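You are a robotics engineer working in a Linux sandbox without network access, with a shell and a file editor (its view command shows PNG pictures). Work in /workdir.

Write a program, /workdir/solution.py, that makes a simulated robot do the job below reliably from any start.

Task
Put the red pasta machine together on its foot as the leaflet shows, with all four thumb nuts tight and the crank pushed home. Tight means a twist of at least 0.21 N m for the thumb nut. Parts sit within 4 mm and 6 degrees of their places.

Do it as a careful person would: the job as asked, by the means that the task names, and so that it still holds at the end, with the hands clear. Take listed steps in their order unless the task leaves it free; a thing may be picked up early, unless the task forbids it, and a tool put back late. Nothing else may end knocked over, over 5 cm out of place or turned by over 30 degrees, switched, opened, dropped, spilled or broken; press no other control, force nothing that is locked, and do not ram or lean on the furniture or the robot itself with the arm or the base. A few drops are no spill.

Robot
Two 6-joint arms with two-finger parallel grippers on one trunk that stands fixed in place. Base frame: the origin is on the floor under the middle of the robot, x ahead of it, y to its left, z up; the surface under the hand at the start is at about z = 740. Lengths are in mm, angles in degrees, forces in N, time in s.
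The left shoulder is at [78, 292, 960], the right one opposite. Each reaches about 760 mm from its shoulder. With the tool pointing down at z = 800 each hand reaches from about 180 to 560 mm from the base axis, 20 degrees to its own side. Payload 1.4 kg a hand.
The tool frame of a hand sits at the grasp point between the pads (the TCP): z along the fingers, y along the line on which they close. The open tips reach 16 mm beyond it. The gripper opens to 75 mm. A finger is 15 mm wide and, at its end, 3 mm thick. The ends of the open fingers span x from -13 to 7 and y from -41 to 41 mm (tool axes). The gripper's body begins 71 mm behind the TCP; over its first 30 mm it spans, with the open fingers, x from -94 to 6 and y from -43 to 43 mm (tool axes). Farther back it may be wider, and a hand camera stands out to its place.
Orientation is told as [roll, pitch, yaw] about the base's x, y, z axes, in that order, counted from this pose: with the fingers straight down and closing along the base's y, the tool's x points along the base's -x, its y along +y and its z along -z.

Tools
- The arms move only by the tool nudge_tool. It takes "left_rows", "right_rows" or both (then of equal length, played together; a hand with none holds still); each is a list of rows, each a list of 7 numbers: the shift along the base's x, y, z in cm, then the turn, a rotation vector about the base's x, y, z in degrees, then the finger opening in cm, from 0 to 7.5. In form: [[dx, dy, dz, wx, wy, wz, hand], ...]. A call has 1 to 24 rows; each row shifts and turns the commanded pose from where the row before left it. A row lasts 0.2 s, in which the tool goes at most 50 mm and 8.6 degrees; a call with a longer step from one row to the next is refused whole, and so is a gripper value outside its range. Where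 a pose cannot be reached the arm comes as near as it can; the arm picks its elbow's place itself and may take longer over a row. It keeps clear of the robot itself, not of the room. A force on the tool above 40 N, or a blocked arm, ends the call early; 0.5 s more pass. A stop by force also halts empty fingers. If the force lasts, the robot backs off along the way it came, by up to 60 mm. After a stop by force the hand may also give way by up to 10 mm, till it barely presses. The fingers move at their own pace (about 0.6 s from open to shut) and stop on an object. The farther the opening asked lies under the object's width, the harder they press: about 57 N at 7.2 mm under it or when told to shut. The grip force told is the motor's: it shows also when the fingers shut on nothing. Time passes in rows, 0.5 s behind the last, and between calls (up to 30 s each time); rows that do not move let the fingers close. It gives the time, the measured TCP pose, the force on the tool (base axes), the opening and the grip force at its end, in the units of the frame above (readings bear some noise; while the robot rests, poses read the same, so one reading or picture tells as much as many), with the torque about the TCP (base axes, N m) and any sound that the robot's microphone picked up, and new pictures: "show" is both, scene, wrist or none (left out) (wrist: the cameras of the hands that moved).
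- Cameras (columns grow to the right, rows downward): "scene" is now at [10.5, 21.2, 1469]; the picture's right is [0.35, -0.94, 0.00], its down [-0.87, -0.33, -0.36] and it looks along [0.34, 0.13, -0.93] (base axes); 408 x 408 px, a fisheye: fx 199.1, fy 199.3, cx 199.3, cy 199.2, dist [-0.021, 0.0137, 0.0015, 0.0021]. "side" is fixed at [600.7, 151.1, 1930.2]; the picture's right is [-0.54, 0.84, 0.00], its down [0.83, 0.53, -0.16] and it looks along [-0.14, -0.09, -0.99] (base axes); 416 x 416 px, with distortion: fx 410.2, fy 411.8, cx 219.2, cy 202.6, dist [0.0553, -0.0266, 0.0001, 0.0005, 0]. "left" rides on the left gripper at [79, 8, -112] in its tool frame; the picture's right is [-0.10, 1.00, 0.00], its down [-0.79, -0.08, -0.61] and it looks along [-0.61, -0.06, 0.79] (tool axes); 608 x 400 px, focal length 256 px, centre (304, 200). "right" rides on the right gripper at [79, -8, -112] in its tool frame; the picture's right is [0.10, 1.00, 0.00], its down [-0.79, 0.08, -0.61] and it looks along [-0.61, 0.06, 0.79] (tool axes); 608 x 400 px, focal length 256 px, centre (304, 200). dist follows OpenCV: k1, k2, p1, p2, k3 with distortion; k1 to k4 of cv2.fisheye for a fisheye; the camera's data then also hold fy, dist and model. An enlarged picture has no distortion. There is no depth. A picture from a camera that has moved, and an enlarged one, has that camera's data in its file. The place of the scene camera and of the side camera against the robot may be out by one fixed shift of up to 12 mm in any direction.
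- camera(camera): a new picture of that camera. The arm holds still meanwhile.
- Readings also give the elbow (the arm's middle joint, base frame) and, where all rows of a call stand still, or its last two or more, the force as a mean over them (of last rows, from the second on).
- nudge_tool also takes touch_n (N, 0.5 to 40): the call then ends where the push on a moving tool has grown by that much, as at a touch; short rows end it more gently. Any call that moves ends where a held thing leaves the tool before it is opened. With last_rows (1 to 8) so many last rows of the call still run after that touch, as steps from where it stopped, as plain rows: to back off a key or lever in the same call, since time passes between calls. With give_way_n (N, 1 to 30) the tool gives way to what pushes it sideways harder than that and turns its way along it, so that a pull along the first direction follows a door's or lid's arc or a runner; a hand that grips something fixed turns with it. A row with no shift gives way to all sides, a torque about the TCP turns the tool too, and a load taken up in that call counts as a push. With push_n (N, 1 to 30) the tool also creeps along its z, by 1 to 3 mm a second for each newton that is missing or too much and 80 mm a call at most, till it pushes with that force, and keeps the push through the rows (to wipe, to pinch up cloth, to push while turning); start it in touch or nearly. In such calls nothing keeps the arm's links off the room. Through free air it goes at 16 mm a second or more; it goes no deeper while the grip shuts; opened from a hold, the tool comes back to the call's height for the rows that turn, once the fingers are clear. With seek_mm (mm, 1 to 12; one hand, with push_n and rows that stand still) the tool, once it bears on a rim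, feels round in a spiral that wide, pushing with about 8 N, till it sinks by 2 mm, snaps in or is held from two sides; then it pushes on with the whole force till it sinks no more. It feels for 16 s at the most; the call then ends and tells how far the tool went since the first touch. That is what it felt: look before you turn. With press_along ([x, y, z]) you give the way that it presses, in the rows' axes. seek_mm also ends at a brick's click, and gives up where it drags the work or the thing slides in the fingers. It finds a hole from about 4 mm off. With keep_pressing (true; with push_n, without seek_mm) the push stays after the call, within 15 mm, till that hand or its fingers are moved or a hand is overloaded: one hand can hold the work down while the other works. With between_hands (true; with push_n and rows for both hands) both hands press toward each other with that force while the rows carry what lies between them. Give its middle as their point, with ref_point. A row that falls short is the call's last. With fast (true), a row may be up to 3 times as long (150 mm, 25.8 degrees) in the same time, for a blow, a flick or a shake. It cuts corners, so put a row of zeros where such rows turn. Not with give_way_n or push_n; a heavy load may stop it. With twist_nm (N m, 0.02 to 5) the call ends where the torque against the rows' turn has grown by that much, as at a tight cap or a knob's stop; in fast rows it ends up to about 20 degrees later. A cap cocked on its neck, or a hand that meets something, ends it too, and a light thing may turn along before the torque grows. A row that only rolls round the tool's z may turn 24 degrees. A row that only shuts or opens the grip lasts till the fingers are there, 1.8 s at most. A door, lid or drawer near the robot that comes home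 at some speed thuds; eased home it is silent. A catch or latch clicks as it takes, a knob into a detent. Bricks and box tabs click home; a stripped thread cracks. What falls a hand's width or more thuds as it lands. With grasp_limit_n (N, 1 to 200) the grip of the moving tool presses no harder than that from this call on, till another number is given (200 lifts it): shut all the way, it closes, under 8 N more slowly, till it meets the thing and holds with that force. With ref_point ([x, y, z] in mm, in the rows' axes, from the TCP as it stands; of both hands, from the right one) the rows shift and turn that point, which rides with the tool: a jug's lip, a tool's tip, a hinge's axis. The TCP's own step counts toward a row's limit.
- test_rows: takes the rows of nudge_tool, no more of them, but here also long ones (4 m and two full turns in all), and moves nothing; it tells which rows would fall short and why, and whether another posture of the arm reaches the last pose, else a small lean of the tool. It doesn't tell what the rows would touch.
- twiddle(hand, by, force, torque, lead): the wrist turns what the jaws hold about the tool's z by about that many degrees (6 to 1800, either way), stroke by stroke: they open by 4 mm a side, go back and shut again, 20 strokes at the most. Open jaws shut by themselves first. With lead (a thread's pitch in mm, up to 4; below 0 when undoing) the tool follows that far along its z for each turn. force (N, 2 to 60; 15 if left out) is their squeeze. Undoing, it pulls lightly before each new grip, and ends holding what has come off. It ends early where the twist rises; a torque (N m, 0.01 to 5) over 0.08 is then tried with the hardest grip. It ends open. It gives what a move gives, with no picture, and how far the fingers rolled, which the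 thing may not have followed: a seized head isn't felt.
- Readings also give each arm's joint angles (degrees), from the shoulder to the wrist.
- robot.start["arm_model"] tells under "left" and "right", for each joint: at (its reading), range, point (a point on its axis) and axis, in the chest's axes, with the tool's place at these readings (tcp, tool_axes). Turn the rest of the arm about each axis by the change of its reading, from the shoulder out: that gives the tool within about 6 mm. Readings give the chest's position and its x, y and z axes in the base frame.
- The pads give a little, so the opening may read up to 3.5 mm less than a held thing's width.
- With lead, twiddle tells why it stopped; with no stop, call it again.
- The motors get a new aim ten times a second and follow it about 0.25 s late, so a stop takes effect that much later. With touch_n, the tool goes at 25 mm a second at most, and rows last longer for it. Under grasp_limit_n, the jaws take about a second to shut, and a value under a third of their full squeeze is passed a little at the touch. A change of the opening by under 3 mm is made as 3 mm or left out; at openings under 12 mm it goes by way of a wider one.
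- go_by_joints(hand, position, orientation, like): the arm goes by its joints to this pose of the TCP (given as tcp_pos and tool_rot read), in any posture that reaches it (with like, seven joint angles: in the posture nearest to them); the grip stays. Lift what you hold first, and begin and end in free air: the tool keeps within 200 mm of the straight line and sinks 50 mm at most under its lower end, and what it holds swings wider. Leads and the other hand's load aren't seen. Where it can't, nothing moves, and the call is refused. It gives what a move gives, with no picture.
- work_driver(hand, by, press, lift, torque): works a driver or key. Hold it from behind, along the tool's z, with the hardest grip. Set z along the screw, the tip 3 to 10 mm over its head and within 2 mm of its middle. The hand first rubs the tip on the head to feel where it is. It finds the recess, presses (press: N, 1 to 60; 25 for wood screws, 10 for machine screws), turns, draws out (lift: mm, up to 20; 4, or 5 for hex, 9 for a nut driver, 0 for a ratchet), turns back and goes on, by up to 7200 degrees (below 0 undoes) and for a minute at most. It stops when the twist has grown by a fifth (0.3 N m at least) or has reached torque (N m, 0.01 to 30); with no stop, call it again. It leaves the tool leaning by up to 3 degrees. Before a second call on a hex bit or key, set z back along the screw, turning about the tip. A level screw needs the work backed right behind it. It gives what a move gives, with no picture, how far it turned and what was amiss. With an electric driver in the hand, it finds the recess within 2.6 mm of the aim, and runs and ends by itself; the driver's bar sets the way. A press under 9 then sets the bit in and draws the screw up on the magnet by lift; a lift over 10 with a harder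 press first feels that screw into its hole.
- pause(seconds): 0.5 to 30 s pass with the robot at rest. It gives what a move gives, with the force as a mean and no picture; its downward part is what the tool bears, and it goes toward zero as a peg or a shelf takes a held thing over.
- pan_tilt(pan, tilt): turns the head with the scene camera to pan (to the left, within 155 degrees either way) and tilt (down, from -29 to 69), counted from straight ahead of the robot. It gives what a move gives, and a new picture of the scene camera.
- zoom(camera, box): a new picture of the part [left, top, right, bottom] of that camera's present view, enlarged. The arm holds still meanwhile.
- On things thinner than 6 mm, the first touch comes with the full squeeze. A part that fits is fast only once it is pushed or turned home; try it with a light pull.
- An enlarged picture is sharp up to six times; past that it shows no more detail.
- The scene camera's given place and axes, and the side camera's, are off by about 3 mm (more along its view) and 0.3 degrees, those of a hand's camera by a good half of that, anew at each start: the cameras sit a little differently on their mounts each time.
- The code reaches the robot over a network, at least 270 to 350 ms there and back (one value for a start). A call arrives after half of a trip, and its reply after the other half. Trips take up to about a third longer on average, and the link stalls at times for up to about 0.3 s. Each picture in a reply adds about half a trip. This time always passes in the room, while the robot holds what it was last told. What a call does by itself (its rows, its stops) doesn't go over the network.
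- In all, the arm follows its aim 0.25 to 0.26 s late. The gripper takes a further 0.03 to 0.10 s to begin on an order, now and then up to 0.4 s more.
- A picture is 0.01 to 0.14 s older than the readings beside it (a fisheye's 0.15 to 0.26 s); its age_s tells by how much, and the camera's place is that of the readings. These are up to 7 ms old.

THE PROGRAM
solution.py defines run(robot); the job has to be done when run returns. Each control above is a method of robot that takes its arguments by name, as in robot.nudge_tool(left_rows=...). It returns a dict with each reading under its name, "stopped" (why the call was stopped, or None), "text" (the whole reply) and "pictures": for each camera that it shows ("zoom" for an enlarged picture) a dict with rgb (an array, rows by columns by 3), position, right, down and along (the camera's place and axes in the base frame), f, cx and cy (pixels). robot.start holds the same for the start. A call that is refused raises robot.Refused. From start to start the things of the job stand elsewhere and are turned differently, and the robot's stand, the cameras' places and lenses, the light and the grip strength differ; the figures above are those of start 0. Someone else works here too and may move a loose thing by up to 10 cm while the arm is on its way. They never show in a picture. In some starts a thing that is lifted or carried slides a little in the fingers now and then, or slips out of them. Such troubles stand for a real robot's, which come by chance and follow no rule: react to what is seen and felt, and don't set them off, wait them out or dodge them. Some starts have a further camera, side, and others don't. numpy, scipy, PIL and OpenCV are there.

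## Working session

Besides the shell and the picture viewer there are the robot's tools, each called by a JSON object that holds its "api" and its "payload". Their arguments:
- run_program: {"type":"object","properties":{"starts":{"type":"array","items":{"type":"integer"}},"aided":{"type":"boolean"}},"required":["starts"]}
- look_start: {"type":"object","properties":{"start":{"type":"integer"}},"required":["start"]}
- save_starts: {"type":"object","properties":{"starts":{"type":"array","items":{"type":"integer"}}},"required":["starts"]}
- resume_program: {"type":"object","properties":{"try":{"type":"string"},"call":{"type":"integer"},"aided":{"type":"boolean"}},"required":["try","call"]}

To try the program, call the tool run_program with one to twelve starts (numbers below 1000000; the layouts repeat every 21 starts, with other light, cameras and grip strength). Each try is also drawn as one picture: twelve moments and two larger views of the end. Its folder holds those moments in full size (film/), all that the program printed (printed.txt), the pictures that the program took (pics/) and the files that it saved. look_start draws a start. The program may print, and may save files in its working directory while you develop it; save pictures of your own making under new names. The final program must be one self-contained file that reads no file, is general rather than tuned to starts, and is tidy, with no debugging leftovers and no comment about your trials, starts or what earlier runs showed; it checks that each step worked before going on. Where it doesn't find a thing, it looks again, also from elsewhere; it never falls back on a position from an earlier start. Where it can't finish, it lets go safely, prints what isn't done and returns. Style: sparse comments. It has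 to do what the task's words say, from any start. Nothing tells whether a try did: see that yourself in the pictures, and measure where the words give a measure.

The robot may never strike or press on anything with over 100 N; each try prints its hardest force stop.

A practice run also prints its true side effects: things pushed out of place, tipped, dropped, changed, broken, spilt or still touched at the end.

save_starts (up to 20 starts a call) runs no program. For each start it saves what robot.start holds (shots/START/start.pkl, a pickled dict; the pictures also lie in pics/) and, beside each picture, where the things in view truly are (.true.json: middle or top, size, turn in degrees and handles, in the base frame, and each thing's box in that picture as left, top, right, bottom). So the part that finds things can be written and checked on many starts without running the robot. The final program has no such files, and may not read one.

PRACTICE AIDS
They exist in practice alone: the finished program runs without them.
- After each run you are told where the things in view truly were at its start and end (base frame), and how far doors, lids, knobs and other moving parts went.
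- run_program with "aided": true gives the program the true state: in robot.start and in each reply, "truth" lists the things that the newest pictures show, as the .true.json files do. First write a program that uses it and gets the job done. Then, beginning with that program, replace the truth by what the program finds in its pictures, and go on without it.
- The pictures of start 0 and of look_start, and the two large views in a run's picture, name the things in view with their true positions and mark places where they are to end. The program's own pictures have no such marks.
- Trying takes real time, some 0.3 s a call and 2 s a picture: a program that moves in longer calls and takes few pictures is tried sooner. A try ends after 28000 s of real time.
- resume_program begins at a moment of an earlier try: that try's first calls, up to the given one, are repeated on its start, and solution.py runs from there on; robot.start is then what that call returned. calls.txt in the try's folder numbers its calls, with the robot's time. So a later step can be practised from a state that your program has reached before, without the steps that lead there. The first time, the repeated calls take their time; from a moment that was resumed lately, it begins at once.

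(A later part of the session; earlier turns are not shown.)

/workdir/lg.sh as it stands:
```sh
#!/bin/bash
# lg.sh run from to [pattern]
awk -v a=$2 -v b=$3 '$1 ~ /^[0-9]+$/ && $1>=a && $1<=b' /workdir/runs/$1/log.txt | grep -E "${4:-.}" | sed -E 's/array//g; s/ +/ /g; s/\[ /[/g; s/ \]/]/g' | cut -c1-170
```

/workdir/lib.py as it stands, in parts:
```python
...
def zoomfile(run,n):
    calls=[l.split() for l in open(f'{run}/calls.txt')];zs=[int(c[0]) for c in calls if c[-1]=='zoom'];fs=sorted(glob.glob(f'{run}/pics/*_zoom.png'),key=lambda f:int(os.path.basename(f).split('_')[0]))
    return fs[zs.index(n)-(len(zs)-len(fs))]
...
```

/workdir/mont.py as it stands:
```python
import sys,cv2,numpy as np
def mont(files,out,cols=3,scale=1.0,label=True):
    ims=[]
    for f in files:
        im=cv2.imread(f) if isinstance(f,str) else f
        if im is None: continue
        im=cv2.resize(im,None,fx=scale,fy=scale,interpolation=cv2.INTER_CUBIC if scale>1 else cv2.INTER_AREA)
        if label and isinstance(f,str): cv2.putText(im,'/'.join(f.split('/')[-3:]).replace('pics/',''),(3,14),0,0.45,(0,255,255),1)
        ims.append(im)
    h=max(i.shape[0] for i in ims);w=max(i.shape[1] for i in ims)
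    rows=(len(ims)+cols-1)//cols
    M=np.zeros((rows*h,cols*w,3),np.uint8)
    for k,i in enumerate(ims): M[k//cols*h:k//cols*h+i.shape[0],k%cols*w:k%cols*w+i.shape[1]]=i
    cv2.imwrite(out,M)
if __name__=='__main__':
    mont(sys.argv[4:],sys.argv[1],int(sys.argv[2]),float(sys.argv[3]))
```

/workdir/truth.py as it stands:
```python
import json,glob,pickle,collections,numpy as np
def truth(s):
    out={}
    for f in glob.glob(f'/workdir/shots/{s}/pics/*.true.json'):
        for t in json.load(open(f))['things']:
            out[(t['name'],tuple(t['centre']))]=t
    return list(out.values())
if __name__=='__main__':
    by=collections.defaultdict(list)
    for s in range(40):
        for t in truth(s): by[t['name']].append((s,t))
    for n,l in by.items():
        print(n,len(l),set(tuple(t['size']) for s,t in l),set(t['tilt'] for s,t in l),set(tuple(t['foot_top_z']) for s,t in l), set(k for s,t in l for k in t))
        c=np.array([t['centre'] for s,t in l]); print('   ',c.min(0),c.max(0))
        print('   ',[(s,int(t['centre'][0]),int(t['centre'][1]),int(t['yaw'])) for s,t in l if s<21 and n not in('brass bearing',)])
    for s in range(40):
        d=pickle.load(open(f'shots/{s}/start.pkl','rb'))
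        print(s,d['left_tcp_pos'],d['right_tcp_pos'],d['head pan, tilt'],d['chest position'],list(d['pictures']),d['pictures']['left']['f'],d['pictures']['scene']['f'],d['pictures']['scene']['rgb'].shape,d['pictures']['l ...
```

```bash
cd /workdir && grep -E "CHECKPOINT|TROUBLE|==|DONE|TEXT|tighten|over " runs/019_start20/log.txt | sed -E 's/array//g; s/ +/ /g; s/\[ /[/g; s/ \]/]/g' | cut -c1-200
```

```text
 370 832 CHECKPOINT 10
 370 832 == roller right from [345.26 -200.04 760.42] to [537.69 50.06 856.1] cost 2.8 final 1 rough 0 gap 9 lean 18 30 slant [0. 0. 0.] pinch [0. 0. 0.] [1. 0. 0.]
 432 958 CHECKPOINT 9
 432 958 == roller right from [397.72 -200.12 760.38] to [510.69 50.15 856.1] cost 5.7 final 1 rough 0 gap 9 lean 0 48 slant [0. 0. 0.] pinch [0. 0. 3.] [-1. -0. -0.]
 460 1007 CHECKPOINT 8
 460 1007 == yoke left from [521.73 522.96 760.47] to [523.91 -36.89 850.] cost 6.9 final 1 rough 0 gap 9 lean 36 36 slant [0. 0. 0.] pinch [0. 0. 24.5] [0. 1. 0.]
 463 1018 TROUBLE the yoke is gone
 463 1018 CHECKPOINT 8
 474 1028 == yoke left from [469.28 534.06 760.43] to [523.91 -36.89 850.] cost 6.8 final 1 rough 0 gap 9 lean 36 36 slant [0. 0. 0.] pinch [0. 0. 24.5] [0. 1. 0.]
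 504 1091 CHECKPOINT 7
 504 1091 == yoke left from [333.23 242.2 760.49] to [524.46 137.11 850.] cost 4.5 final 1 rough 0 gap 9 lean 18 18 slant [0. 0. 0.] pinch [0.93 0. 27.35] [-0. -1. -0.]
 530 1141 CHECKPOINT 6
 530 1141 == nut right from [577.14 -195.65 748.5] to [566.91 -37.03 882.] cost 9.3 final 1 rough 0 gap 9 lean 36 36 slant [0. 0. 0.] pinch [0. 0. 12.] [-0.26 0.97 0.]
 614 1293 CHECKPOINT 6
 614 1293 == screw right lean 54 range 126
 685 1478 tighten None turned [-7.77 14.53 -0.27 0.75 -1.45 -126.65] [0.01 0.21 0.06] [-4.3 -4. 1.4] 
 692 1498 tighten None turned [-8.41 14.92 -0.78 3.39 -3.29 -126.65] [-0.04 0.17 0.06] [-5.3 -4.3 0.8] 
 697 1514 tighten None turned [-7.5 14.56 0.35 -1.63 -1.5 -124.4] [-0.13 0.17 0.08] [-3.9 -4. 1.] 
 702 1529 tighten None turned [-8.78 15.56 0.06 -1.58 -1.65 -124.76] [0.01 0.02 0.05] [-5.1 -5.2 0.] 
 707 1546 TEXT stopped in row 13 (right hand): the torque grew by the amount asked; the commanded pose is now the measured one ['stopped in row 13 (right hand): the torque grew by the amount asked; th
 707 1546 tighten True turned [-6.12 9.35 0.66 -1.74 -1.3 -105.06] [0.26 -0.13 0.13] [0.8 0.9 0.6] in row 13 (right hand): the torque grew by the amount asked; the commanded pose is now the measured o
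 708 1548 over 0 moved [0.11 -0.2 0.4 -0.06 0.02 0.12] [0.24 -0.16 0.06] [-1.2 0.5 0.2]
 709 1550 over 1.5 moved [-0.09 0.6 0.1 0.06 -0.02 0.08] [0.2 -0.2 0.26] [-2. -3.2 -2.3]
 710 1552 over 3 moved [-0.6 1.23 0.27 0.22 0.66 -0.6] [0.01 -0.07 0.27] [-1.9 -4.7 -3.8]
 711 1554 over 4.5 moved [-0.71 1.45 0.45 0.39 1.13 -1.5] [-0.04 0.04 0.27] [-1.3 -4.4 -3.8]
 714 1559 CHECKPOINT 5
 714 1559 == nut right from [346.88 -336.66 748.49] to [305. 50. 740.] cost 8.5 final 0 rough 0 gap 9 lean 0 0 slant [0. 0. 0.] pinch [0. 0. 12.] [-0.97 0.26 0.]
 728 1593 CHECKPOINT 5
 728 1593 == nut left from [301.9 49.59 748.5] to [567.46 136.97 882.] cost 6.3 final 1 rough 0 gap 9 lean 27 27 slant [0. 0. 0.] pinch [0. 0. 12.] [0.71 -0.71 -0.]
 791 1714 TROUBLE the nut does not go in
 797 1730 CHECKPOINT 5
 797 1730 == nut left from [427.49 448.85 748.5] to [567.46 136.97 882.] cost 6.3 final 1 rough 0 gap 9 lean 27 27 slant [0. 0. 0.] pinch [0. 0. 12.] [1. 0. 0.]
 860 1844 CHECKPOINT 5
 860 1844 == screw left lean 54 range 144
 915 1993 tighten None turned [5.16 14.43 -2.56 -0.37 -4.1 -144.22] [0.13 0.05 0.05] [-4.7 -0.8 1.] 
 921 2014 tighten None turned [5.71 16.44 -2.46 -1.52 -2.23 -142.91] [0.07 0.07 0.05] [-6.2 0.2 -0.1] 
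 926 2036 tighten None turned [4.71 12.25 -1.7 -0.53 0.89 -143.76] [0. -0.06 0.04] [-6.6 -0.8 0.5] 
 933 2060 TEXT stopped in row 21 (left hand): the torque grew by the amount asked; the commanded pose is now the measured one ['stopped in row 21 (left hand): the torque grew by the amount asked; the 
 933 2060 tighten True turned [2.37 13.07 -1.53 -1. -1.22 -129.45] [0.14 -0.06 -0.22] [2.6 2.4 3.4] in row 21 (left hand): the torque grew by the amount asked; the commanded pose is now the measured o
 935 2064 CHECKPOINT 4
 935 2064 == nut right from [541.09 -439.22 748.49] to [480.91 -36.76 882.] cost 4.3 final 1 rough 0 gap 9 lean 27 27 slant [0. 0. 0.] pinch [0. 0. 12.] [0.26 0.97 0.]
 962 2121 CHECKPOINT 4
 962 2121 == screw right lean 27 range 150
1015 2260 tighten None turned [-8.25 8.95 0.01 0.64 0.97 -148.16] [-0.19 0.28 0.04] [-3.3 -2.6 -0.1] 
1027 2294 tighten None turned [-7.02 9.01 -1.19 -0.29 0.46 -148.25] [-0.13 0.25 0.07] [-3.3 -2.4 0.3] 
1033 2315 tighten None turned [-8.46 10.61 -1. -0.28 -0.25 -148.28] [-0.09 0.06 0.1] [-4.3 -4.1 -0.1] 
1040 2337 TEXT stopped in row 13 (right hand): the torque grew by the amount asked; the commanded pose is now the measured one ['stopped in row 13 (right hand): the torque grew by the amount asked; th
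1040 2337 tighten True turned [-5.56 4.85 -0.73 -0.02 -2.01 -102.94] [0.05 0. -0.05] [0.6 1.1 0.8] in row 13 (right hand): the torque grew by the amount asked; the commanded pose is now the measured o
1042 2341 CHECKPOINT 3
1042 2341 == nut right from [672.05 -267.67 748.5] to [305. 125. 740.] cost 6.8 final 0 rough 0 gap 9 lean 36 36 slant [0. 0. 0.] pinch [0. 0. 12.] [0. 1. 0.]
1057 2376 CHECKPOINT 3
1057 2376 == nut left from [305.91 128.85 748.5] to [481.46 137.24 882.] cost 2.6 final 1 rough 0 gap 9 lean 18 18 slant [0. 0. 0.] pinch [0. 0. 12.] [1. 0. 0.]
1119 2487 CHECKPOINT 3
1119 2487 == screw left lean 9 range 192
1165 2625 tighten None turned [2.12 7.11 0.6 -1.2 0.43 169.26] [-0.03 -0.03 0.07] [4.2 -0.8 -2.7] 
1173 2652 TEXT stopped in row 13 (left hand): the torque grew by the amount asked; the commanded pose is now the measured one ['stopped in row 13 (left hand): the torque grew by the amount asked; the 
1173 2652 tighten True turned [1.75 4.06 -0.07 1.54 0.46 -179.36] [0.14 0.19 -0.06] [-1. 0.2 -0.1] in row 13 (left hand): the torque grew by the amount asked; the commanded pose is now the measured on
1175 2655 CHECKPOINT 2
1175 2655 == hopper left from [533.68 310.14 757.4] to [524.19 50.11 882.] cost 3.2 final 1 rough 0 gap 9 lean 18 18 slant [0. 0. 0.] pinch [0. 69.4 27.] [0. 1. 0.]
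1210 2726 TROUBLE the hopper does not sit right
1210 2726 CHECKPOINT 2
1210 2726 == hopper left from [522.21 51.57 895.56] to [524.19 50.11 882.] cost 3.9 final 1 rough 0 gap 9 lean 25 27 slant [0. 0. 0.] pinch [0. 69.4 27.] [0. 1. 0.]
1214 2734 DONE
1214 2734 CHECKPOINT 2
```

View /workdir/runs/019_start20/film.png

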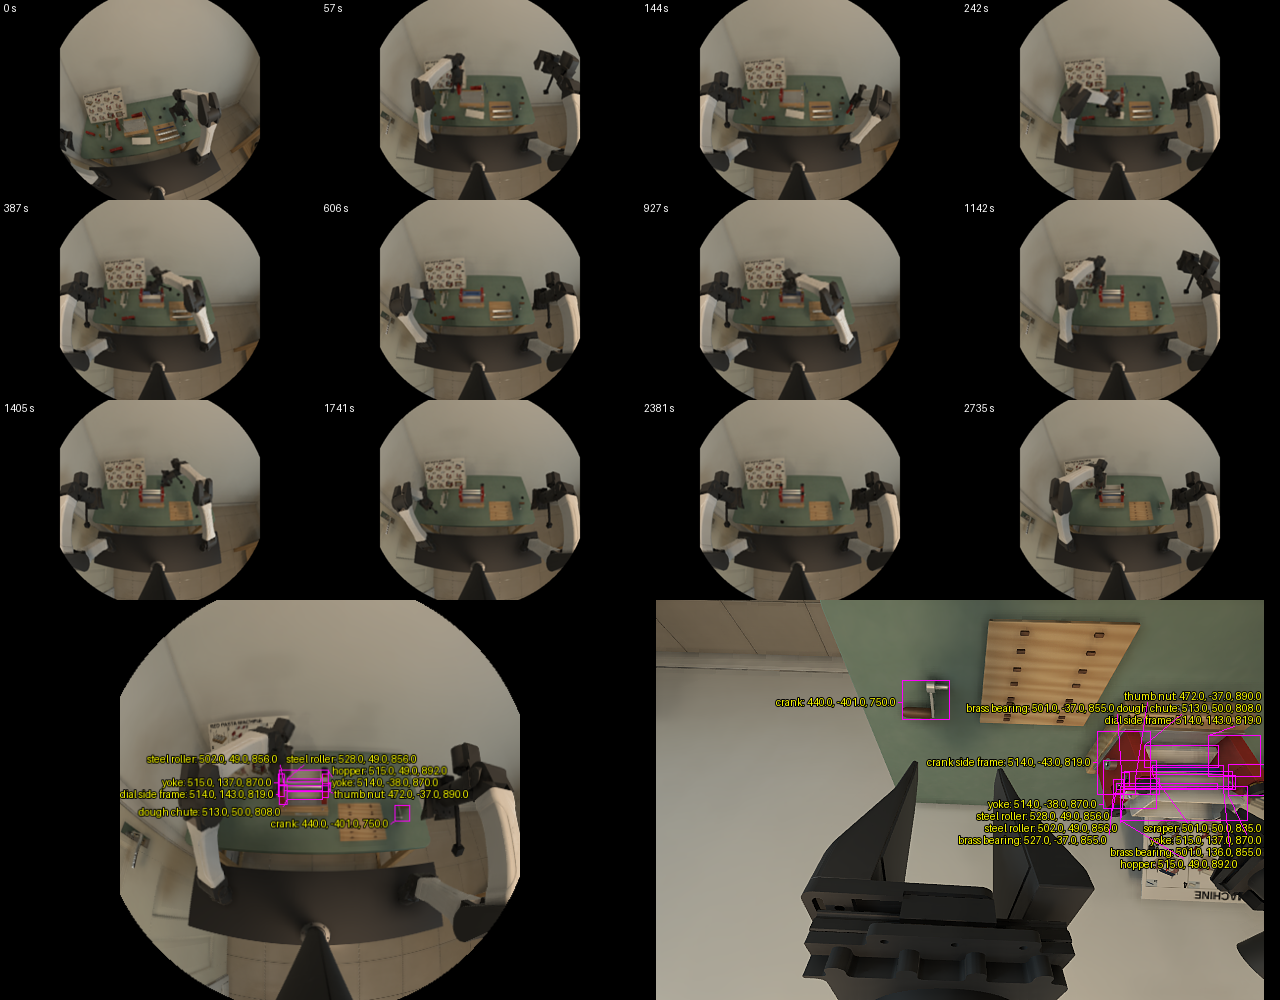

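```bash
cd /workdir && ./lg.sh 019_start20 1175 1214; ls runs/019_start20/n | awk -F_ '$1>=1176' | grep jpg | tr '\n' ' '; python mont.py v/a.png 3 0.8 $(ls runs/019_start20/n/*.jpg | awk -F'/' '{split($4,a,"_"); if (a[1]>=1178) print}' | tail -12)
```

```text
1175 2655 CHECKPOINT 2
1175 2655 == hopper left from [533.68 310.14 757.4] to [524.19 50.11 882.] cost 3.2 final 1 rough 0 gap 9 lean 18 18 slant [0. 0. 0.] pinch [0. 69.4 27.] [0. 1. 0.]
1177 2664 travel left 32 rows; miss [0.13 -1.03 2.06 -1.71 0.01 -0.44] [-3.29 -0.83 -1.23] bias [0.02 -0.49 0.48 -0.79 -0.08 -0.67]
1178 2664 spot [(([-7.16, -4.49, 4.81, 0.5 , 0.31, 0.77]), 'agree 0.66 q 0.82 shown 1.00')]
1180 2667 spot [(([0.09, -0.68, -0.39, 0.02, 0.04, 0.07]), 'agree 0.44 q 0.82 shown 0.97')]
1181 2669 pulse [0. 0. 0. -0.93 -0.18 0.19] got [0.03 -0.03 0.22 -1.68 -0.05 0.37]
1181 2669 at 14 miss in tool [0.23 -1.6 1.55 1.67 0.02 -0.53]
1183 2673 pulse [0.58 0. 0. -0.82 1.12 0.69] got [0.79 -0.03 0.17 -1.4 1.37 0.75]
1184 2675 pulse [0. 0. 0. 0.39 0.22 0.] got [0.04 0.08 0.02 0.15 0.18 0.13]
1184 2675 at 0 miss in tool [1.2 -0.35 1.18 1.15 -1.57 -0.2]
1185 2676 width 2.1 of 3.2
1187 2678 load [1.44 -0. -0.09 0.14 -0.57 -0.04] q 0.75 n 3016
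1187 2678 goal [0. 0. 0. 0. 0. 0.] lean 19
1189 2687 travel left 29 rows; miss [0.03 -0.37 0.24 -0.05 -0.35 -0.35] [-0.95 -0.73 1.87] bias [0. 0.1 -0.3 -0.25 -0.02 -0.59]
1190 2687 anchor [-1.14 0.31 -0. -0.05 0.25 0.02] q 0.78 n 3443
1190 2687 load [-0.49 0.34 0.15 -0.08 0.2 0.05] q 0.78 n 1844
1192 2690 anchor [-0.28 -0.89 0.71 -0.23 -0.21 -0.09] q 0.78 n 2987
1192 2690 load [0.89 -0.36 -0.33 -0.16 -0.21 -0.42] q 0.79 n 2919
1192 2690 aim [-1.21 0.35 0.15 0.12 0.18 -0.59] miss 1.2
1193 2692 pulse [0. -0.56 0. 0. 0.11 0.74] got [0.07 -1.37 -0.17 0.08 0.06 0.73]
1193 2692 aim [1.19 -1.38 13.3 -0.62 -1.19 0.05] miss 0.7
1194 2694 pulse [0. 0.89 0. 0. 0.21 0.] got [0.04 1.07 0.18 -0.03 0.09 -0.1]
1194 2694 aim [-0.74 -0.68 2.83 -0.06 -0.09 -0.07] miss 0.9
1195 2694 anchor [-0.7 -0.74 -0.19 -0.06 -0.15 -0.17] q 0.76 n 3039
1195 2694 load [-1.24 0.72 0.58 0.28 0.04 0.58] q 0.79 n 2924
1195 2694 aim [-1.46 1.11 3.62 0.32 0.07 0.8] miss 2.0
1196 2696 pulse [0. 0. 0. -0.72 -0.23 -0.76] got [-0.03 0.17 0.06 -1.02 -0.17 -0.69]
1196 2696 aim [1.66 -0.29 2.9 0.1 -0.59 0.12] miss 1.0
1197 2699 sink 0 at [1.31 1.06 4.51 0.19 -0.19 0.24] stop 5.0 [0.7 -0.9 2.3]
1198 2702 sink 0 at [1.09 -0.17 4.68 -0.02 -0.98 0.17] stop -2.5 [1.9 -0.4 4.6]
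1199 2708 sink 1 at [1.29 0.13 4.76 -0.01 -0.88 0.06] stop 1.2 [-1.8 0.4 1.4]
1200 2713 sink 2 at [4.02 -0.39 5.08 -0.02 -1.38 -0.13] stop 1.3 [-1.3 -0.7 1.]
1201 2713 anchor [-0.38 0.13 -0.17 -0.15 0.01 0.07] q 0.79 n 2938
1201 2713 load [-0.11 -0.04 -0.42 -0.16 -0.13 -0.16] q 0.79 n 2879
1201 2713 ended at [3.88 -0.31 4.6 0.02 -1.57 -0.25]
1203 2716 anchor [0.21 0.46 0.45 -0.06 -0.23 -0.05] q 0.78 n 3064
1203 2716 load [0.53 -0.23 -0.33 -0.34 -0.27 -0.41] q 0.79 n 2914
1203 2716 aim [-2.08 -0.58 1.49 -0.26 0.1 -0.55] miss 1.9
1204 2718 pulse [0. -0.42 0. -0.24 0.41 0.45] got [0. -0.66 0.18 -0.32 0.57 0.59]
1204 2718 aim [0.92 0.2 6.39 -0.25 -0.85 0.17] miss 0.5
1205 2721 sink 0 at [-2.73 0.55 -1.34 0.22 0.65 0.02] stop 5.0 [1.7 -0.6 -0.3]
1206 2721 anchor [-0.57 -0.29 -0.12 -0.05 0.1 0.06] q 0.78 n 3009
1206 2721 load [-0.4 0.05 0.02 -0.26 -0.08 -0.2] q 0.79 n 2869
1206 2721 ended at [-2.91 1.09 -1.37 0.03 0.47 -0.17]
1209 2726 anchor [-0.75 -0.06 -0.51 -0. 0.19 -0.09] q 0.70 n 4852
1210 2726 glance [2.21 0.94 -2.33 -0.35 -0.24 -0.34] q 0.77 n 4700
1210 2726 fix [-1.98 1.47 -3.64 -0.69 2.12 -0.46] q 0.71 n 5083
1210 2726 TROUBLE the hopper does not sit right
1210 2726 CHECKPOINT 2
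1210 2726 == hopper left from [522.21 51.57 895.56] to [524.19 50.11 882.] cost 3.9 final 1 rough 0 gap 9 lean 25 27 slant [0. 0. 0.] pinch [0. 69.4 27.] [0. 1. 0.]
1211 2730 travel left 3 rows; miss [0.04 -0.53 0.32 -0.06 -0. 0.25] [-1. -0.2 2.67] bias [0. 0.46 -0.98 0.29 -0.02 -0.69]
1212 2730 anchor [-0.24 -0.81 -0. -0.04 -0.12 -0.16] q 0.77 n 3758
1213 2730 glance [0.49 -0.06 -0.44 -0.05 0.07 -0.06] q 0.79 n 4351
1213 2730 fix [-1.5 0.07 0.09 0.61 -2.23 0.67] q 0.78 n 5226
1214 2734 DONE
1214 2734 CHECKPOINT 2
1178_spot.jpg 1180_spot.jpg 1187_load.jpg 1190_anchor.jpg 1190_load.jpg 1192_anchor.jpg 1192_load.jpg 1195_anchor.jpg 1195_load.jpg 1201_anchor.jpg 1201_load.jpg 1203_anchor.jpg 1203_load.jpg 1206_anchor.jpg 1206_load.jpg 1209_anchor.jpg 1210_fix.jpg 1210_glance.jpg 1210_headfix.jpg 1212_anchor.jpg 1213_fix.jpg 1213_glance.jpg 1213_headfix.jpg 
```

View /workdir/v/a.png

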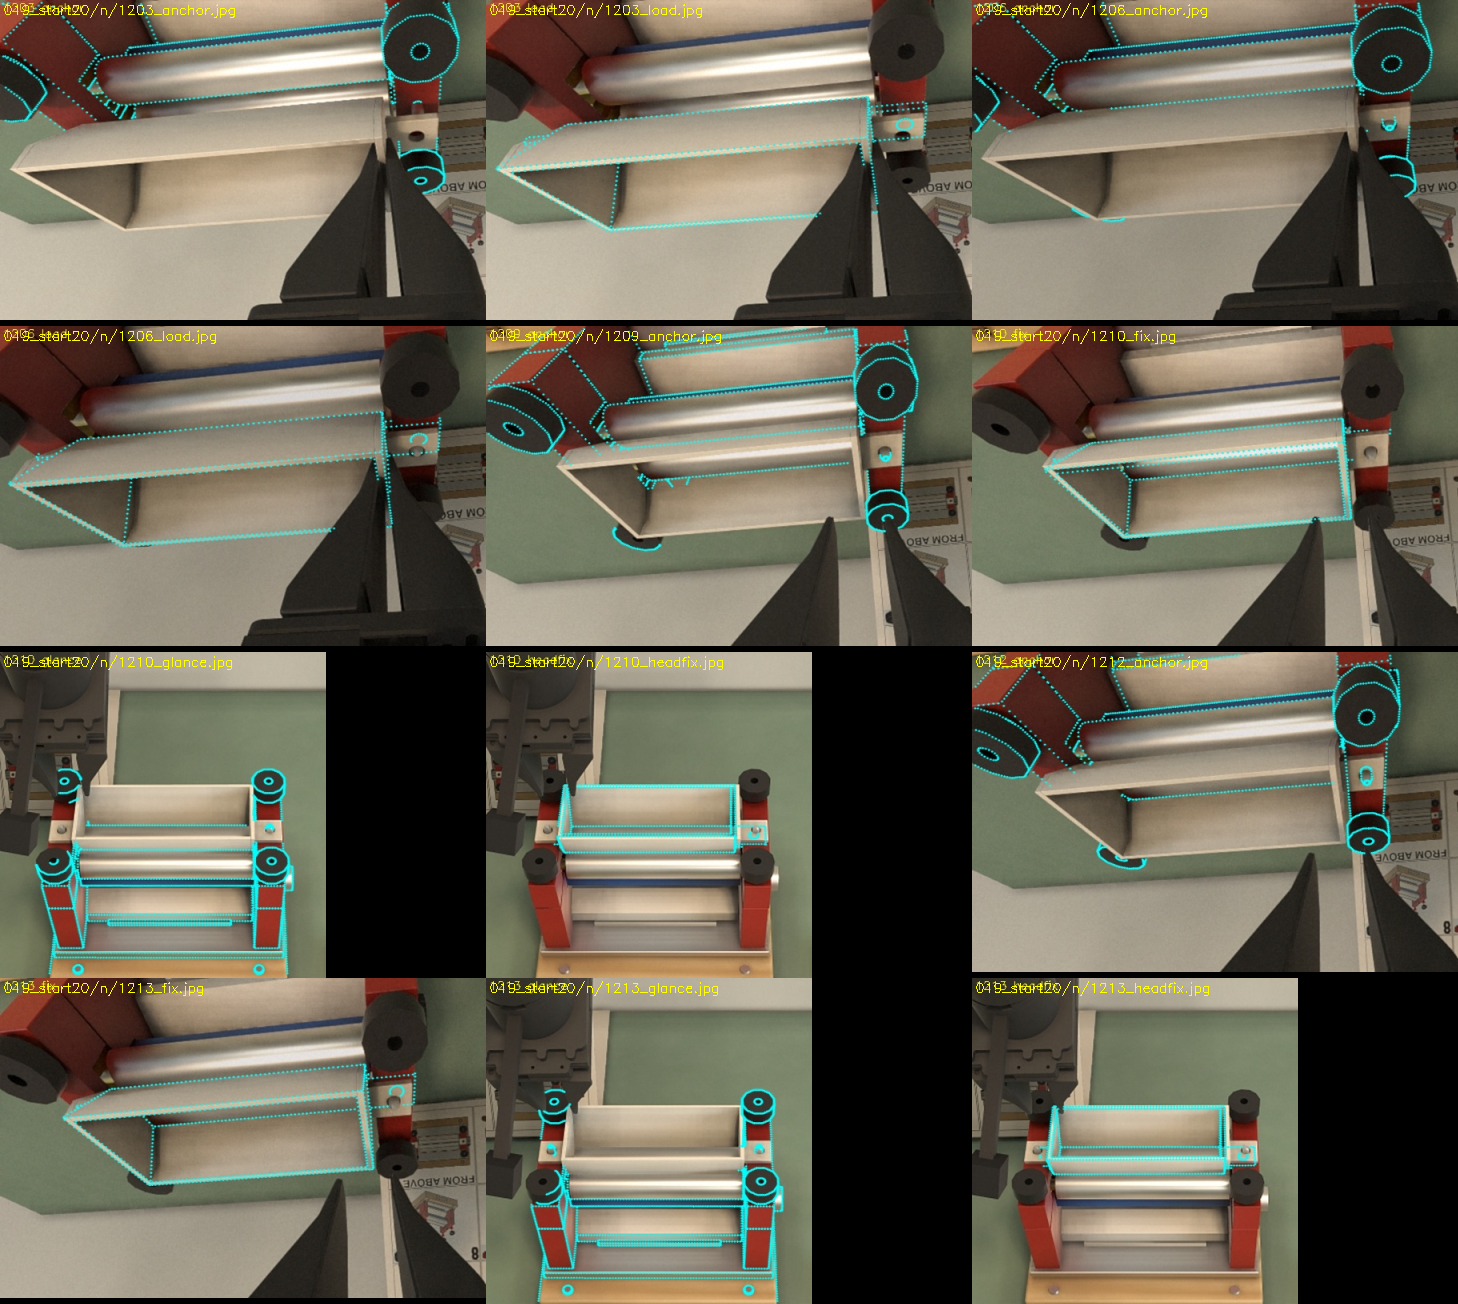

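```bash
cd /workdir && head -3 runs/019_start20/calls.txt; tail -3 runs/019_start20/calls.txt; cat > t_time.py <<'E'
from lib import *
run=sys.argv[1]
calls=[l.replace(':',' ').split() for l in open(f'{run}/calls.txt') if l[0].isdigit() or l.split()[0].isdigit()]
print(calls[-1])
E
python t_time.py runs/019_start20; ls -la --time-style=full-iso runs/019_start20/pics | sed -n '4,8p'; ls runs/019_start20/pics | wc -l; nproc; df -h /workdir | tail -1
```

```text
1 4.5 s nudge_tool
2 9.4 s nudge_tool
3 10.9 s pan_tilt
1213 2731.2 s zoom
1214 2733.8 s nudge_tool
1215 2734.2 s zoom
['1215', '2734.2', 's', 'zoom']
-rw-r--r-- 1 agent agent    197 1970-01-01 00:00:00.000000000 +0000 1004_zoom.json
-rw-r--r-- 1 agent agent 216336 1970-01-01 00:00:00.000000000 +0000 1004_zoom.png
-rw-r--r-- 1 agent agent    198 1970-01-01 00:00:00.000000000 +0000 1006_zoom.json
-rw-r--r-- 1 agent agent 223085 1970-01-01 00:00:00.000000000 +0000 1006_zoom.png
-rw-r--r-- 1 agent agent    197 1970-01-01 00:00:00.000000000 +0000 1011_zoom.json
488
2
/dev/vda        252G  4.5G   77G   6% /
```

```bash
cd /workdir && ./lg.sh 019_start20 530 714 | grep -v "anchor\|pulse" | cut -c1-150
```

```text
 530 1141 glance [-0.63 -0.86 0.43 0.18 -0.04 0.35] q 0.79 n 2645
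 530 1141 fix [0.19 0.41 0.23 0.04 -0.17 0.23] q 0.82 n 1679
 530 1141 CHECKPOINT 6
 530 1141 == nut right from [577.14 -195.65 748.5] to [566.91 -37.03 882.] cost 9.3 final 1 rough 0 gap 9 lean 36 36 slant [0. 0. 0.] pinch [0. 0. 12.
 531 1146 travel left 13 rows; miss [-0.11 -0.07 -0.25 -0.09 -0.14 -0.1] [0.85 0.18 1.56] bias [-0.13 -0.32 0.27 -0.35 -0.07 -0.02]
 532 1151 travel right 15 rows; miss [0.13 0.41 -0.69 0.21 0.2 0.38] [2.13 1.31 -0.1] bias [-0.1 -0.34 -0.6 0.8 0.13 -0.07]
 533 1151 spot [(([-3.4 , -1.98, -0.62, -0.2 , -0.14, -12.39]), 'agree 0.68 q 0.89 shown 1.00')]
 535 1154 spot [(([-0.76, 0.83, 0.14, -0.28, 0.18, -0.29]), 'agree 0.27 q 0.78 shown 1.00')]
 535 1154 at 14 miss in tool [-2.16 -2.03 1.08 0.15 -0.6 -0.33]
 536 1157 at 2 miss in tool [-0.48 -0.02 0.98 -0.01 -0.2 -0.09]
 537 1158 grazed at [0.18 0.21 -0.51 -0.12 0. 0.12]
 538 1160 width 26.0 of 27.5
 540 1162 load [0.02 -0.17 0.94 0.16 0.14 0.52] q 0.82 n 1011
 540 1162 goal [0. 0. 0. 0. 0. 60.] lean 36
 541 1168 travel right 20 rows; miss [-0.23 -0.7 0.78 -0.33 -0.58 0.11] [-0.52 -0.86 3.06] bias [-0.08 -0.28 -0.71 0.99 0.1 -0.05]
 542 1168 load [0.14 0.78 -0.3 -0.1 0.16 -0.04] q 0.88 n 208
 544 1170 load [-0.07 -0.55 0.16 -0.08 -0.01 0.17] q 0.86 n 654
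 544 1170 aim [0.5 -2.98 3.59 -0.04 -0.27 -0.28] miss 3.9
 545 1173 aim [0.18 1.71 5.56 1.04 -1.2 2.38] miss 2.0
 546 1175 aim [-1.63 -0.76 1.84 0.33 -0.46 1.54] miss 2.5
 548 1176 load [0.88 0.17 0.16 -0.12 0.35 -0.2] q 0.86 n 671
 548 1176 aim [-1.12 -1.33 0.49 0.31 -0.37 1.31] miss 2.2
 549 1178 aim [-0.42 0.95 9.38 0.71 -2.29 3.68] miss 1.8
 550 1180 aim [-0.75 -0.39 7.14 0.27 -2.4 4.11] miss 2.0
 552 1182 load [0.58 0.15 0.05 -0.02 0.09 0.02] q 0.85 n 618
 552 1182 aim [2.25 -0.08 6.37 1.08 -1.48 0.39] miss 2.1
 553 1184 aim [-0.91 0.56 4.07 1.21 -0.04 -1.09] miss 1.9
 554 1186 aim [-0.09 -0.31 3.38 0.9 -0.9 0.29] miss 0.9
 556 1189 load [0.55 0.36 0.01 -0.14 0.17 0.5] q 0.86 n 636
 556 1189 nut at [1.82 -3.2 17.47 0.2 -1.33 0.09] {'centre': [531.0, -439.0, 748.0], 'yaw': -143.0, 'tilt': 0}
 559 1196 load [0.66 0.23 0.09 -0.21 0.23 0.42] q 0.85 n 667
 559 1196 nut at [3.64 0.9 9.46 0.92 -0.6 0.57] {'centre': [531.0, -439.0, 748.0], 'yaw': -143.0, 'tilt': 0}
 561 1199 load [0.34 0.17 0.05 -0.04 0.02 0.02] q 0.84 n 682
 561 1199 aim [-0.72 -2.86 -0.83 -0.19 0.25 -0.05] miss 3.6
 562 1201 aim [-1.86 -0.27 -0.94 0.49 -0.67 2.98] miss 2.2
 563 1203 aim [-1.59 -0.97 1.86 0.59 -0.1 0.8] miss 2.6
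 565 1204 load [0.43 0.17 0.13 -0.1 0.12 0.41] q 0.86 n 680
 565 1204 aim [-1.59 -1.29 -0.31 0.3 -1.08 3.8] miss 2.5
 566 1207 aim [-0.47 0.75 6.04 0.87 -1.39 2.75] miss 1.5
 567 1208 aim [0.68 0.37 6.06 0.55 -2.1 3.65] miss 0.7
 568 1208 load [0.3 0.03 -0.04 -0.05 0.13 0.2] q 0.86 n 625
 568 1208 aim [1.09 -0.85 5.83 0.57 -2.06 3.78] miss 1.7
 569 1211 aim [-1.35 1.06 4.71 0.9 -1.59 4.02] miss 2.6
 570 1213 aim [-1.33 -0.82 2.15 0.25 -2.03 4.94] miss 2.3
 573 1217 load [0.19 0.08 -0.04 0.03 0.06 0.18] q 0.85 n 694
 573 1217 nut at [0.66 -3.25 9.91 0.13 -0.7 -0.15] {'centre': [531.0, -439.0, 748.0], 'yaw': -143.0, 'tilt': 0}
 576 1225 load [0.64 0.12 0.11 -0.12 0.27 0.14] q 0.85 n 677
 576 1225 nut at [2.03 0.67 9.43 1.17 -0.31 0.31] {'centre': [531.0, -439.0, 748.0], 'yaw': -143.0, 'tilt': 0}
 578 1227 load [0.54 0.32 0.02 -0.07 0.12 0.11] q 0.87 n 663
 578 1227 aim [-1.26 -3.76 2.72 -0.02 0.45 -0.23] miss 5.2
 579 1230 aim [-1.53 0.2 2.27 0.76 -1.48 4.75] miss 2.3
 580 1231 aim [1.35 0.79 1.55 1.13 -0.59 1.36] miss 1.8
 582 1233 load [0.31 0.25 0.09 -0.02 0.15 0.44] q 0.85 n 631
 582 1233 aim [-1.07 -1.07 5.44 1.14 0.49 -0.19] miss 2.7
 583 1235 aim [0.74 1.17 6.91 1.25 -1.46 3.04] miss 1.3
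 584 1237 aim [1.04 -0.68 6.13 0.72 -1.13 1.96] miss 1.3
 586 1239 load [0.39 -0.03 -0.07 -0.08 0.02 0.14] q 0.86 n 623
 586 1239 aim [1.42 -1.26 5.53 0.85 -1.13 2.31] miss 2.1
 587 1242 aim [0.36 1.31 6.84 1.35 -1.03 2.53] miss 1.5
 588 1243 aim [0.01 0.71 6.5 1.26 -0.67 1.87] miss 1.2
 590 1246 load [0.04 -0.03 0.04 0.06 0.09 0.05] q 0.85 n 689
 590 1246 nut at [-0.01 -3.42 9.4 0.3 -0.22 -0.32] {'centre': [531.0, -439.0, 748.0], 'yaw': -143.0, 'tilt': 0}
 593 1254 load [0.45 0.18 0.14 -0.11 0.21 0.03] q 0.85 n 668
 593 1254 nut at [4.87 1. 9.69 1.33 -0.8 -0.07] {'centre': [531.0, -439.0, 748.0], 'yaw': -143.0, 'tilt': 0}
 595 1256 load [0.51 0.24 0.01 -0.14 0.13 0.14] q 0.87 n 612
 595 1256 aim [1.64 -3.43 8.05 0.1 -0.21 -0.36] miss 4.8
 596 1258 aim [-2.23 -1.24 3.47 0.73 0.08 1.69] miss 3.7
 597 1260 aim [-2.07 -1.13 3.15 0.78 0.24 1.51] miss 3.4
 599 1262 load [0.25 0.05 0.05 0.07 -0.06 -0.01] q 0.85 n 684
 599 1262 aim [-2.33 -0.69 -2.11 0.63 -0.85 5.13] miss 2.8
 600 1265 aim [0.92 1.79 5.29 1.31 -1.01 2.38] miss 2.1
 601 1267 aim [-0.7 -0.87 2.29 0.73 0.15 0.71] miss 1.7
 603 1268 load [-0.4 -0.13 -0.07 0.01 -0.07 0.28] q 0.81 n 656
 603 1268 aim [0.81 -1.77 2.36 0.68 -1.08 2.72] miss 2.5
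 604 1271 aim [-0.9 1.12 2.17 1.16 -1.23 3.95] miss 2.0
 605 1272 aim [-1.01 -0.66 2.96 0.67 -1.5 3.86] miss 2.0
 608 1277 load [0.05 -0.32 -0. -0.07 -0.01 -0.37] q 0.85 n 694
 608 1277 nut at [-0.49 -4.63 9.35 0.1 -0.02 -0.75] {'centre': [531.0, -439.0, 748.0], 'yaw': -143.0, 'tilt': 0}
 611 1284 load [0.12 0.32 0.03 -1.02 -0.52 1.45] q 0.85 n 691
 611 1284 nut at [0.07 0.14 5.79 0.02 0.03 1.36] {'centre': [531.0, -439.0, 748.0], 'yaw': -143.0, 'tilt': 0}
 611 1284 first stroke 96
 614 1293 CHECKPOINT 6
 614 1293 == screw right lean 54 range 126
 616 1300 travel right 22 rows; miss [-0.33 0.29 2.35 -1.53 -0.68 0.13] [-1.47 -2.06 -12.52] bias [0. -0.16 -1.15 1.2 0.27 -0.08]
 617 1300 nut [0.58 -0.78 0.06 -0.08 -0.86 2.33] q 0.87 n 753
 619 1303 nut [-0.07 0.41 -0.22 -1.12 -1.08 5.42] q 0.87 n 553
 619 1303 height 6.36 {'centre': [531.0, -439.0, 748.0], 'yaw': -143.0, 'tilt': 0}
 620 1307 stroke lag [-6.72 1.75 -4.28 -2.2 2.21 2.36] width 26.9 [-0.16 0.21 0.11]
 621 1310 height 6.01 {'centre': [531.0, -439.0, 748.0], 'yaw': -143.0, 'tilt': 0}
 622 1314 stroke lag [-5.46 1.27 -5.06 -1.33 1.68 1.26] width 25.8 [0.03 -0.01 0.11]
 624 1317 nut [-0.03 1.92 -0.25 -0.9 -0.98 6.25] q 0.85 n 562
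 626 1322 height 5.42 {'centre': [531.0, -439.0, 748.0], 'yaw': -143.0, 'tilt': 0}
 627 1325 stroke lag [-7.78 4.65 -4.41 -2.52 2.58 2.91] width 26.2 [-0.28 0.2 0.16]
 628 1328 height 5.07 {'centre': [531.0, -439.0, 748.0], 'yaw': -143.0, 'tilt': 0}
 629 1331 stroke lag [-4.42 0.59 -3.95 -1.54 1.6 1.6] width 25.8 [0.05 -0.01 0.02]
 631 1334 nut [0.14 1.38 -0.36 -1.41 -0.67 -2.8] q 0.86 n 763
 633 1339 height 4.36 {'centre': [531.0, -439.0, 748.0], 'yaw': -143.0, 'tilt': 0}
 634 1342 stroke lag [-8.46 4.6 -3.31 -1.65 2.14 2.2] width 26.0 [-0.05 0.09 0.07]
 635 1345 height 4.01 {'centre': [531.0, -439.0, 748.0], 'yaw': -143.0, 'tilt': 0}
 636 1349 stroke lag [-2.66 -0.18 -1.93 -1.08 1.11 0.89] width 25.8 [0.01 0.06 0.05]
 638 1352 nut [0.14 2.51 -0.24 -0.74 -0.24 4.69] q 0.84 n 553
 640 1356 height 3.41 {'centre': [531.0, -439.0, 748.0], 'yaw': -143.0, 'tilt': 0}
 641 1360 stroke lag [-8.33 6.35 -2.88 -1.38 1.88 1.96] width 26.0 [-0.07 0.01 0.07]
 642 1363 height 3.06 {'centre': [531.0, -439.0, 748.0], 'yaw': -143.0, 'tilt': 0}
 643 1367 stroke lag [-0.58 -0.76 -1.38 -1.03 0.95 0.87] width 25.8 [0.01 -0.02 0.07]
 645 1370 nut [0.09 3.2 0.19 -0.74 0.09 -2.24] q 0.84 n 564
 647 1374 height 2.90 {'centre': [531.0, -439.0, 748.0], 'yaw': -143.0, 'tilt': 0}
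 648 1378 stroke lag [-8.35 6.44 -2.68 -0.93 1.96 1.97] width 26.5 [-0.01 0.02 0.]
 649 1381 height 2.55 {'centre': [531.0, -439.0, 748.0], 'yaw': -143.0, 'tilt': 0}
 650 1385 stroke lag [1.12 -1.69 1.66 -1.39 0.2 0.73] width 25.8 [-0.04 0.04 0.09]
 652 1388 nut [1.03 1.46 -0.02 -0.97 0.64 2.11] q 0.85 n 548
 652 1388 height 2.18 {'centre': [531.0, -439.0, 748.0], 'yaw': -143.0, 'tilt': 0}
 653 1393 stroke lag [-4.92 2.53 -2.46 -1.28 1.31 1.5] width 25.8 [-0.04 0.02 0.12]
 654 1396 height 1.83 {'centre': [531.0, -439.0, 748.0], 'yaw': -143.0, 'tilt': 0}
 655 1399 stroke lag [-0.72 -0.32 -0.03 -0.68 0.87 0.95] width 25.8 [-0.01 -0.01 0.09]
 657 1402 nut [0.81 2.14 0.09 -0.41 0.77 9.69] q 0.85 n 760
 659 1407 height 1.58 {'centre': [531.0, -439.0, 748.0], 'yaw': -143.0, 'tilt': 0}
 660 1411 stroke lag [-6.49 4.44 -0.5 -1.16 1.31 1.38] width 26.2 [-0.04 0.01 0.06]
 661 1414 height 1.23 {'centre': [531.0, -439.0, 748.0], 'yaw': -143.0, 'tilt': 0}
 662 1418 stroke lag [0.75 -0.35 0.49 -0.71 0.47 0.62] width 25.8 [-0.03 0.01 0.06]
 664 1421 nut [0.19 1.82 0.99 -0.78 -0.16 -6.07] q 0.85 n 548
 664 1421 height 1.86 {'centre': [531.0, -439.0, 748.0], 'yaw': -143.0, 'tilt': 0}
 665 1426 stroke lag [-6.53 5.15 -0.25 -0.74 1.1 1.38] width 26.0 [0.01 0.04 0.03]
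 666 1429 height 1.51 {'centre': [531.0, -439.0, 748.0], 'yaw': -143.0, 'tilt': 0}
 667 1432 stroke lag [0.07 0.37 0.23 -0.5 0.69 0.83] width 25.8 [-0.01 0.06 0.07]
 669 1435 nut [0.43 2.03 0. -0.81 0.08 -6.22] q 0.87 n 775
 671 1439 height 1.17 {'centre': [531.0, -439.0, 748.0], 'yaw': -143.0, 'tilt': 0}
 672 1442 stroke lag [-4.54 3.82 -1.24 -1.55 1.38 1.93] width 27.6 [-0.09 0.06 0.14]
 674 1446 nut [0.04 2.57 0.07 -0.67 0.07 -3.59] q 0.83 n 548
 674 1446 height 0.89 {'centre': [531.0, -439.0, 748.0], 'yaw': -143.0, 'tilt': 0}
 675 1451 stroke lag [-8.17 6.49 0.52 -0.84 1.82 1.9] width 26.2 [-0.02 0. 0.05]
 677 1454 nut [-0.11 3.24 0.12 -0.75 0.02 5.65] q 0.85 n 547
 677 1454 height 0.66 {'centre': [531.0, -439.0, 748.0], 'yaw': -143.0, 'tilt': 0}
 678 1459 stroke lag [0.75 2.35 0.74 -0.07 0.42 1.1] width 25.8 [0.01 0.07 0.11]
 680 1462 nut [1.38 1.48 0.01 -0.34 0.85 -3.98] q 0.85 n 757
 682 1466 height 0.32 {'centre': [531.0, -439.0, 748.0], 'yaw': -143.0, 'tilt': 0}
 685 1478 tighten None turned [-7.77 14.53 -0.27 0.75 -1.45 -126.65] [0.01 0.21 0.06] [-4.3 -4. 1.4] 
 687 1481 nut [0.73 1.53 0.13 -0.98 0.37 5.4] q 0.87 n 544
 689 1486 height 0.13 {'centre': [531.0, -439.0, 748.0], 'yaw': -143.0, 'tilt': 0}
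 692 1498 tighten None turned [-8.41 14.92 -0.78 3.39 -3.29 -126.65] [-0.04 0.17 0.06] [-5.3 -4.3 0.8] 
 694 1501 nut [0.89 1.19 -0.02 -0.84 0.41 3.14] q 0.86 n 546
 694 1501 height -0.02 {'centre': [531.0, -439.0, 748.0], 'yaw': -143.0, 'tilt': 0}
 697 1514 tighten None turned [-7.5 14.56 0.35 -1.63 -1.5 -124.4] [-0.13 0.17 0.08] [-3.9 -4. 1.] 
 699 1517 nut [0.92 0.72 0.06 -0.11 0.21 4.74] q 0.86 n 761
 699 1517 height 0.04 {'centre': [531.0, -439.0, 748.0], 'yaw': -143.0, 'tilt': 0}
 702 1529 tighten None turned [-8.78 15.56 0.06 -1.58 -1.65 -124.76] [0.01 0.02 0.05] [-5.1 -5.2 0.] 
 704 1532 nut [0.8 0.55 -0.03 -0.3 -0.02 5.08] q 0.88 n 761
 704 1532 height -0.03 {'centre': [531.0, -439.0, 748.0], 'yaw': -143.0, 'tilt': 0}
 707 1546 TEXT stopped in row 13 (right hand): the torque grew by the amount asked; the commanded pose is now the measured one ['stopped in row 13 (ri
 707 1546 tighten True turned [-6.12 9.35 0.66 -1.74 -1.3 -105.06] [0.26 -0.13 0.13] [0.8 0.9 0.6] in row 13 (right hand): the torque grew by the amou
 708 1548 over 0 moved [0.11 -0.2 0.4 -0.06 0.02 0.12] [0.24 -0.16 0.06] [-1.2 0.5 0.2]
 709 1550 over 1.5 moved [-0.09 0.6 0.1 0.06 -0.02 0.08] [0.2 -0.2 0.26] [-2. -3.2 -2.3]
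 710 1552 over 3 moved [-0.6 1.23 0.27 0.22 0.66 -0.6] [0.01 -0.07 0.27] [-1.9 -4.7 -3.8]
 711 1554 over 4.5 moved [-0.71 1.45 0.45 0.39 1.13 -1.5] [-0.04 0.04 0.27] [-1.3 -4.4 -3.8]
 714 1559 CHECKPOINT 5
 714 1559 == nut right from [346.88 -336.66 748.49] to [305. 50. 740.] cost 8.5 final 0 rough 0 gap 9 lean 0 0 slant [0. 0. 0.] pinch [0. 0. 12.] [-0.
```

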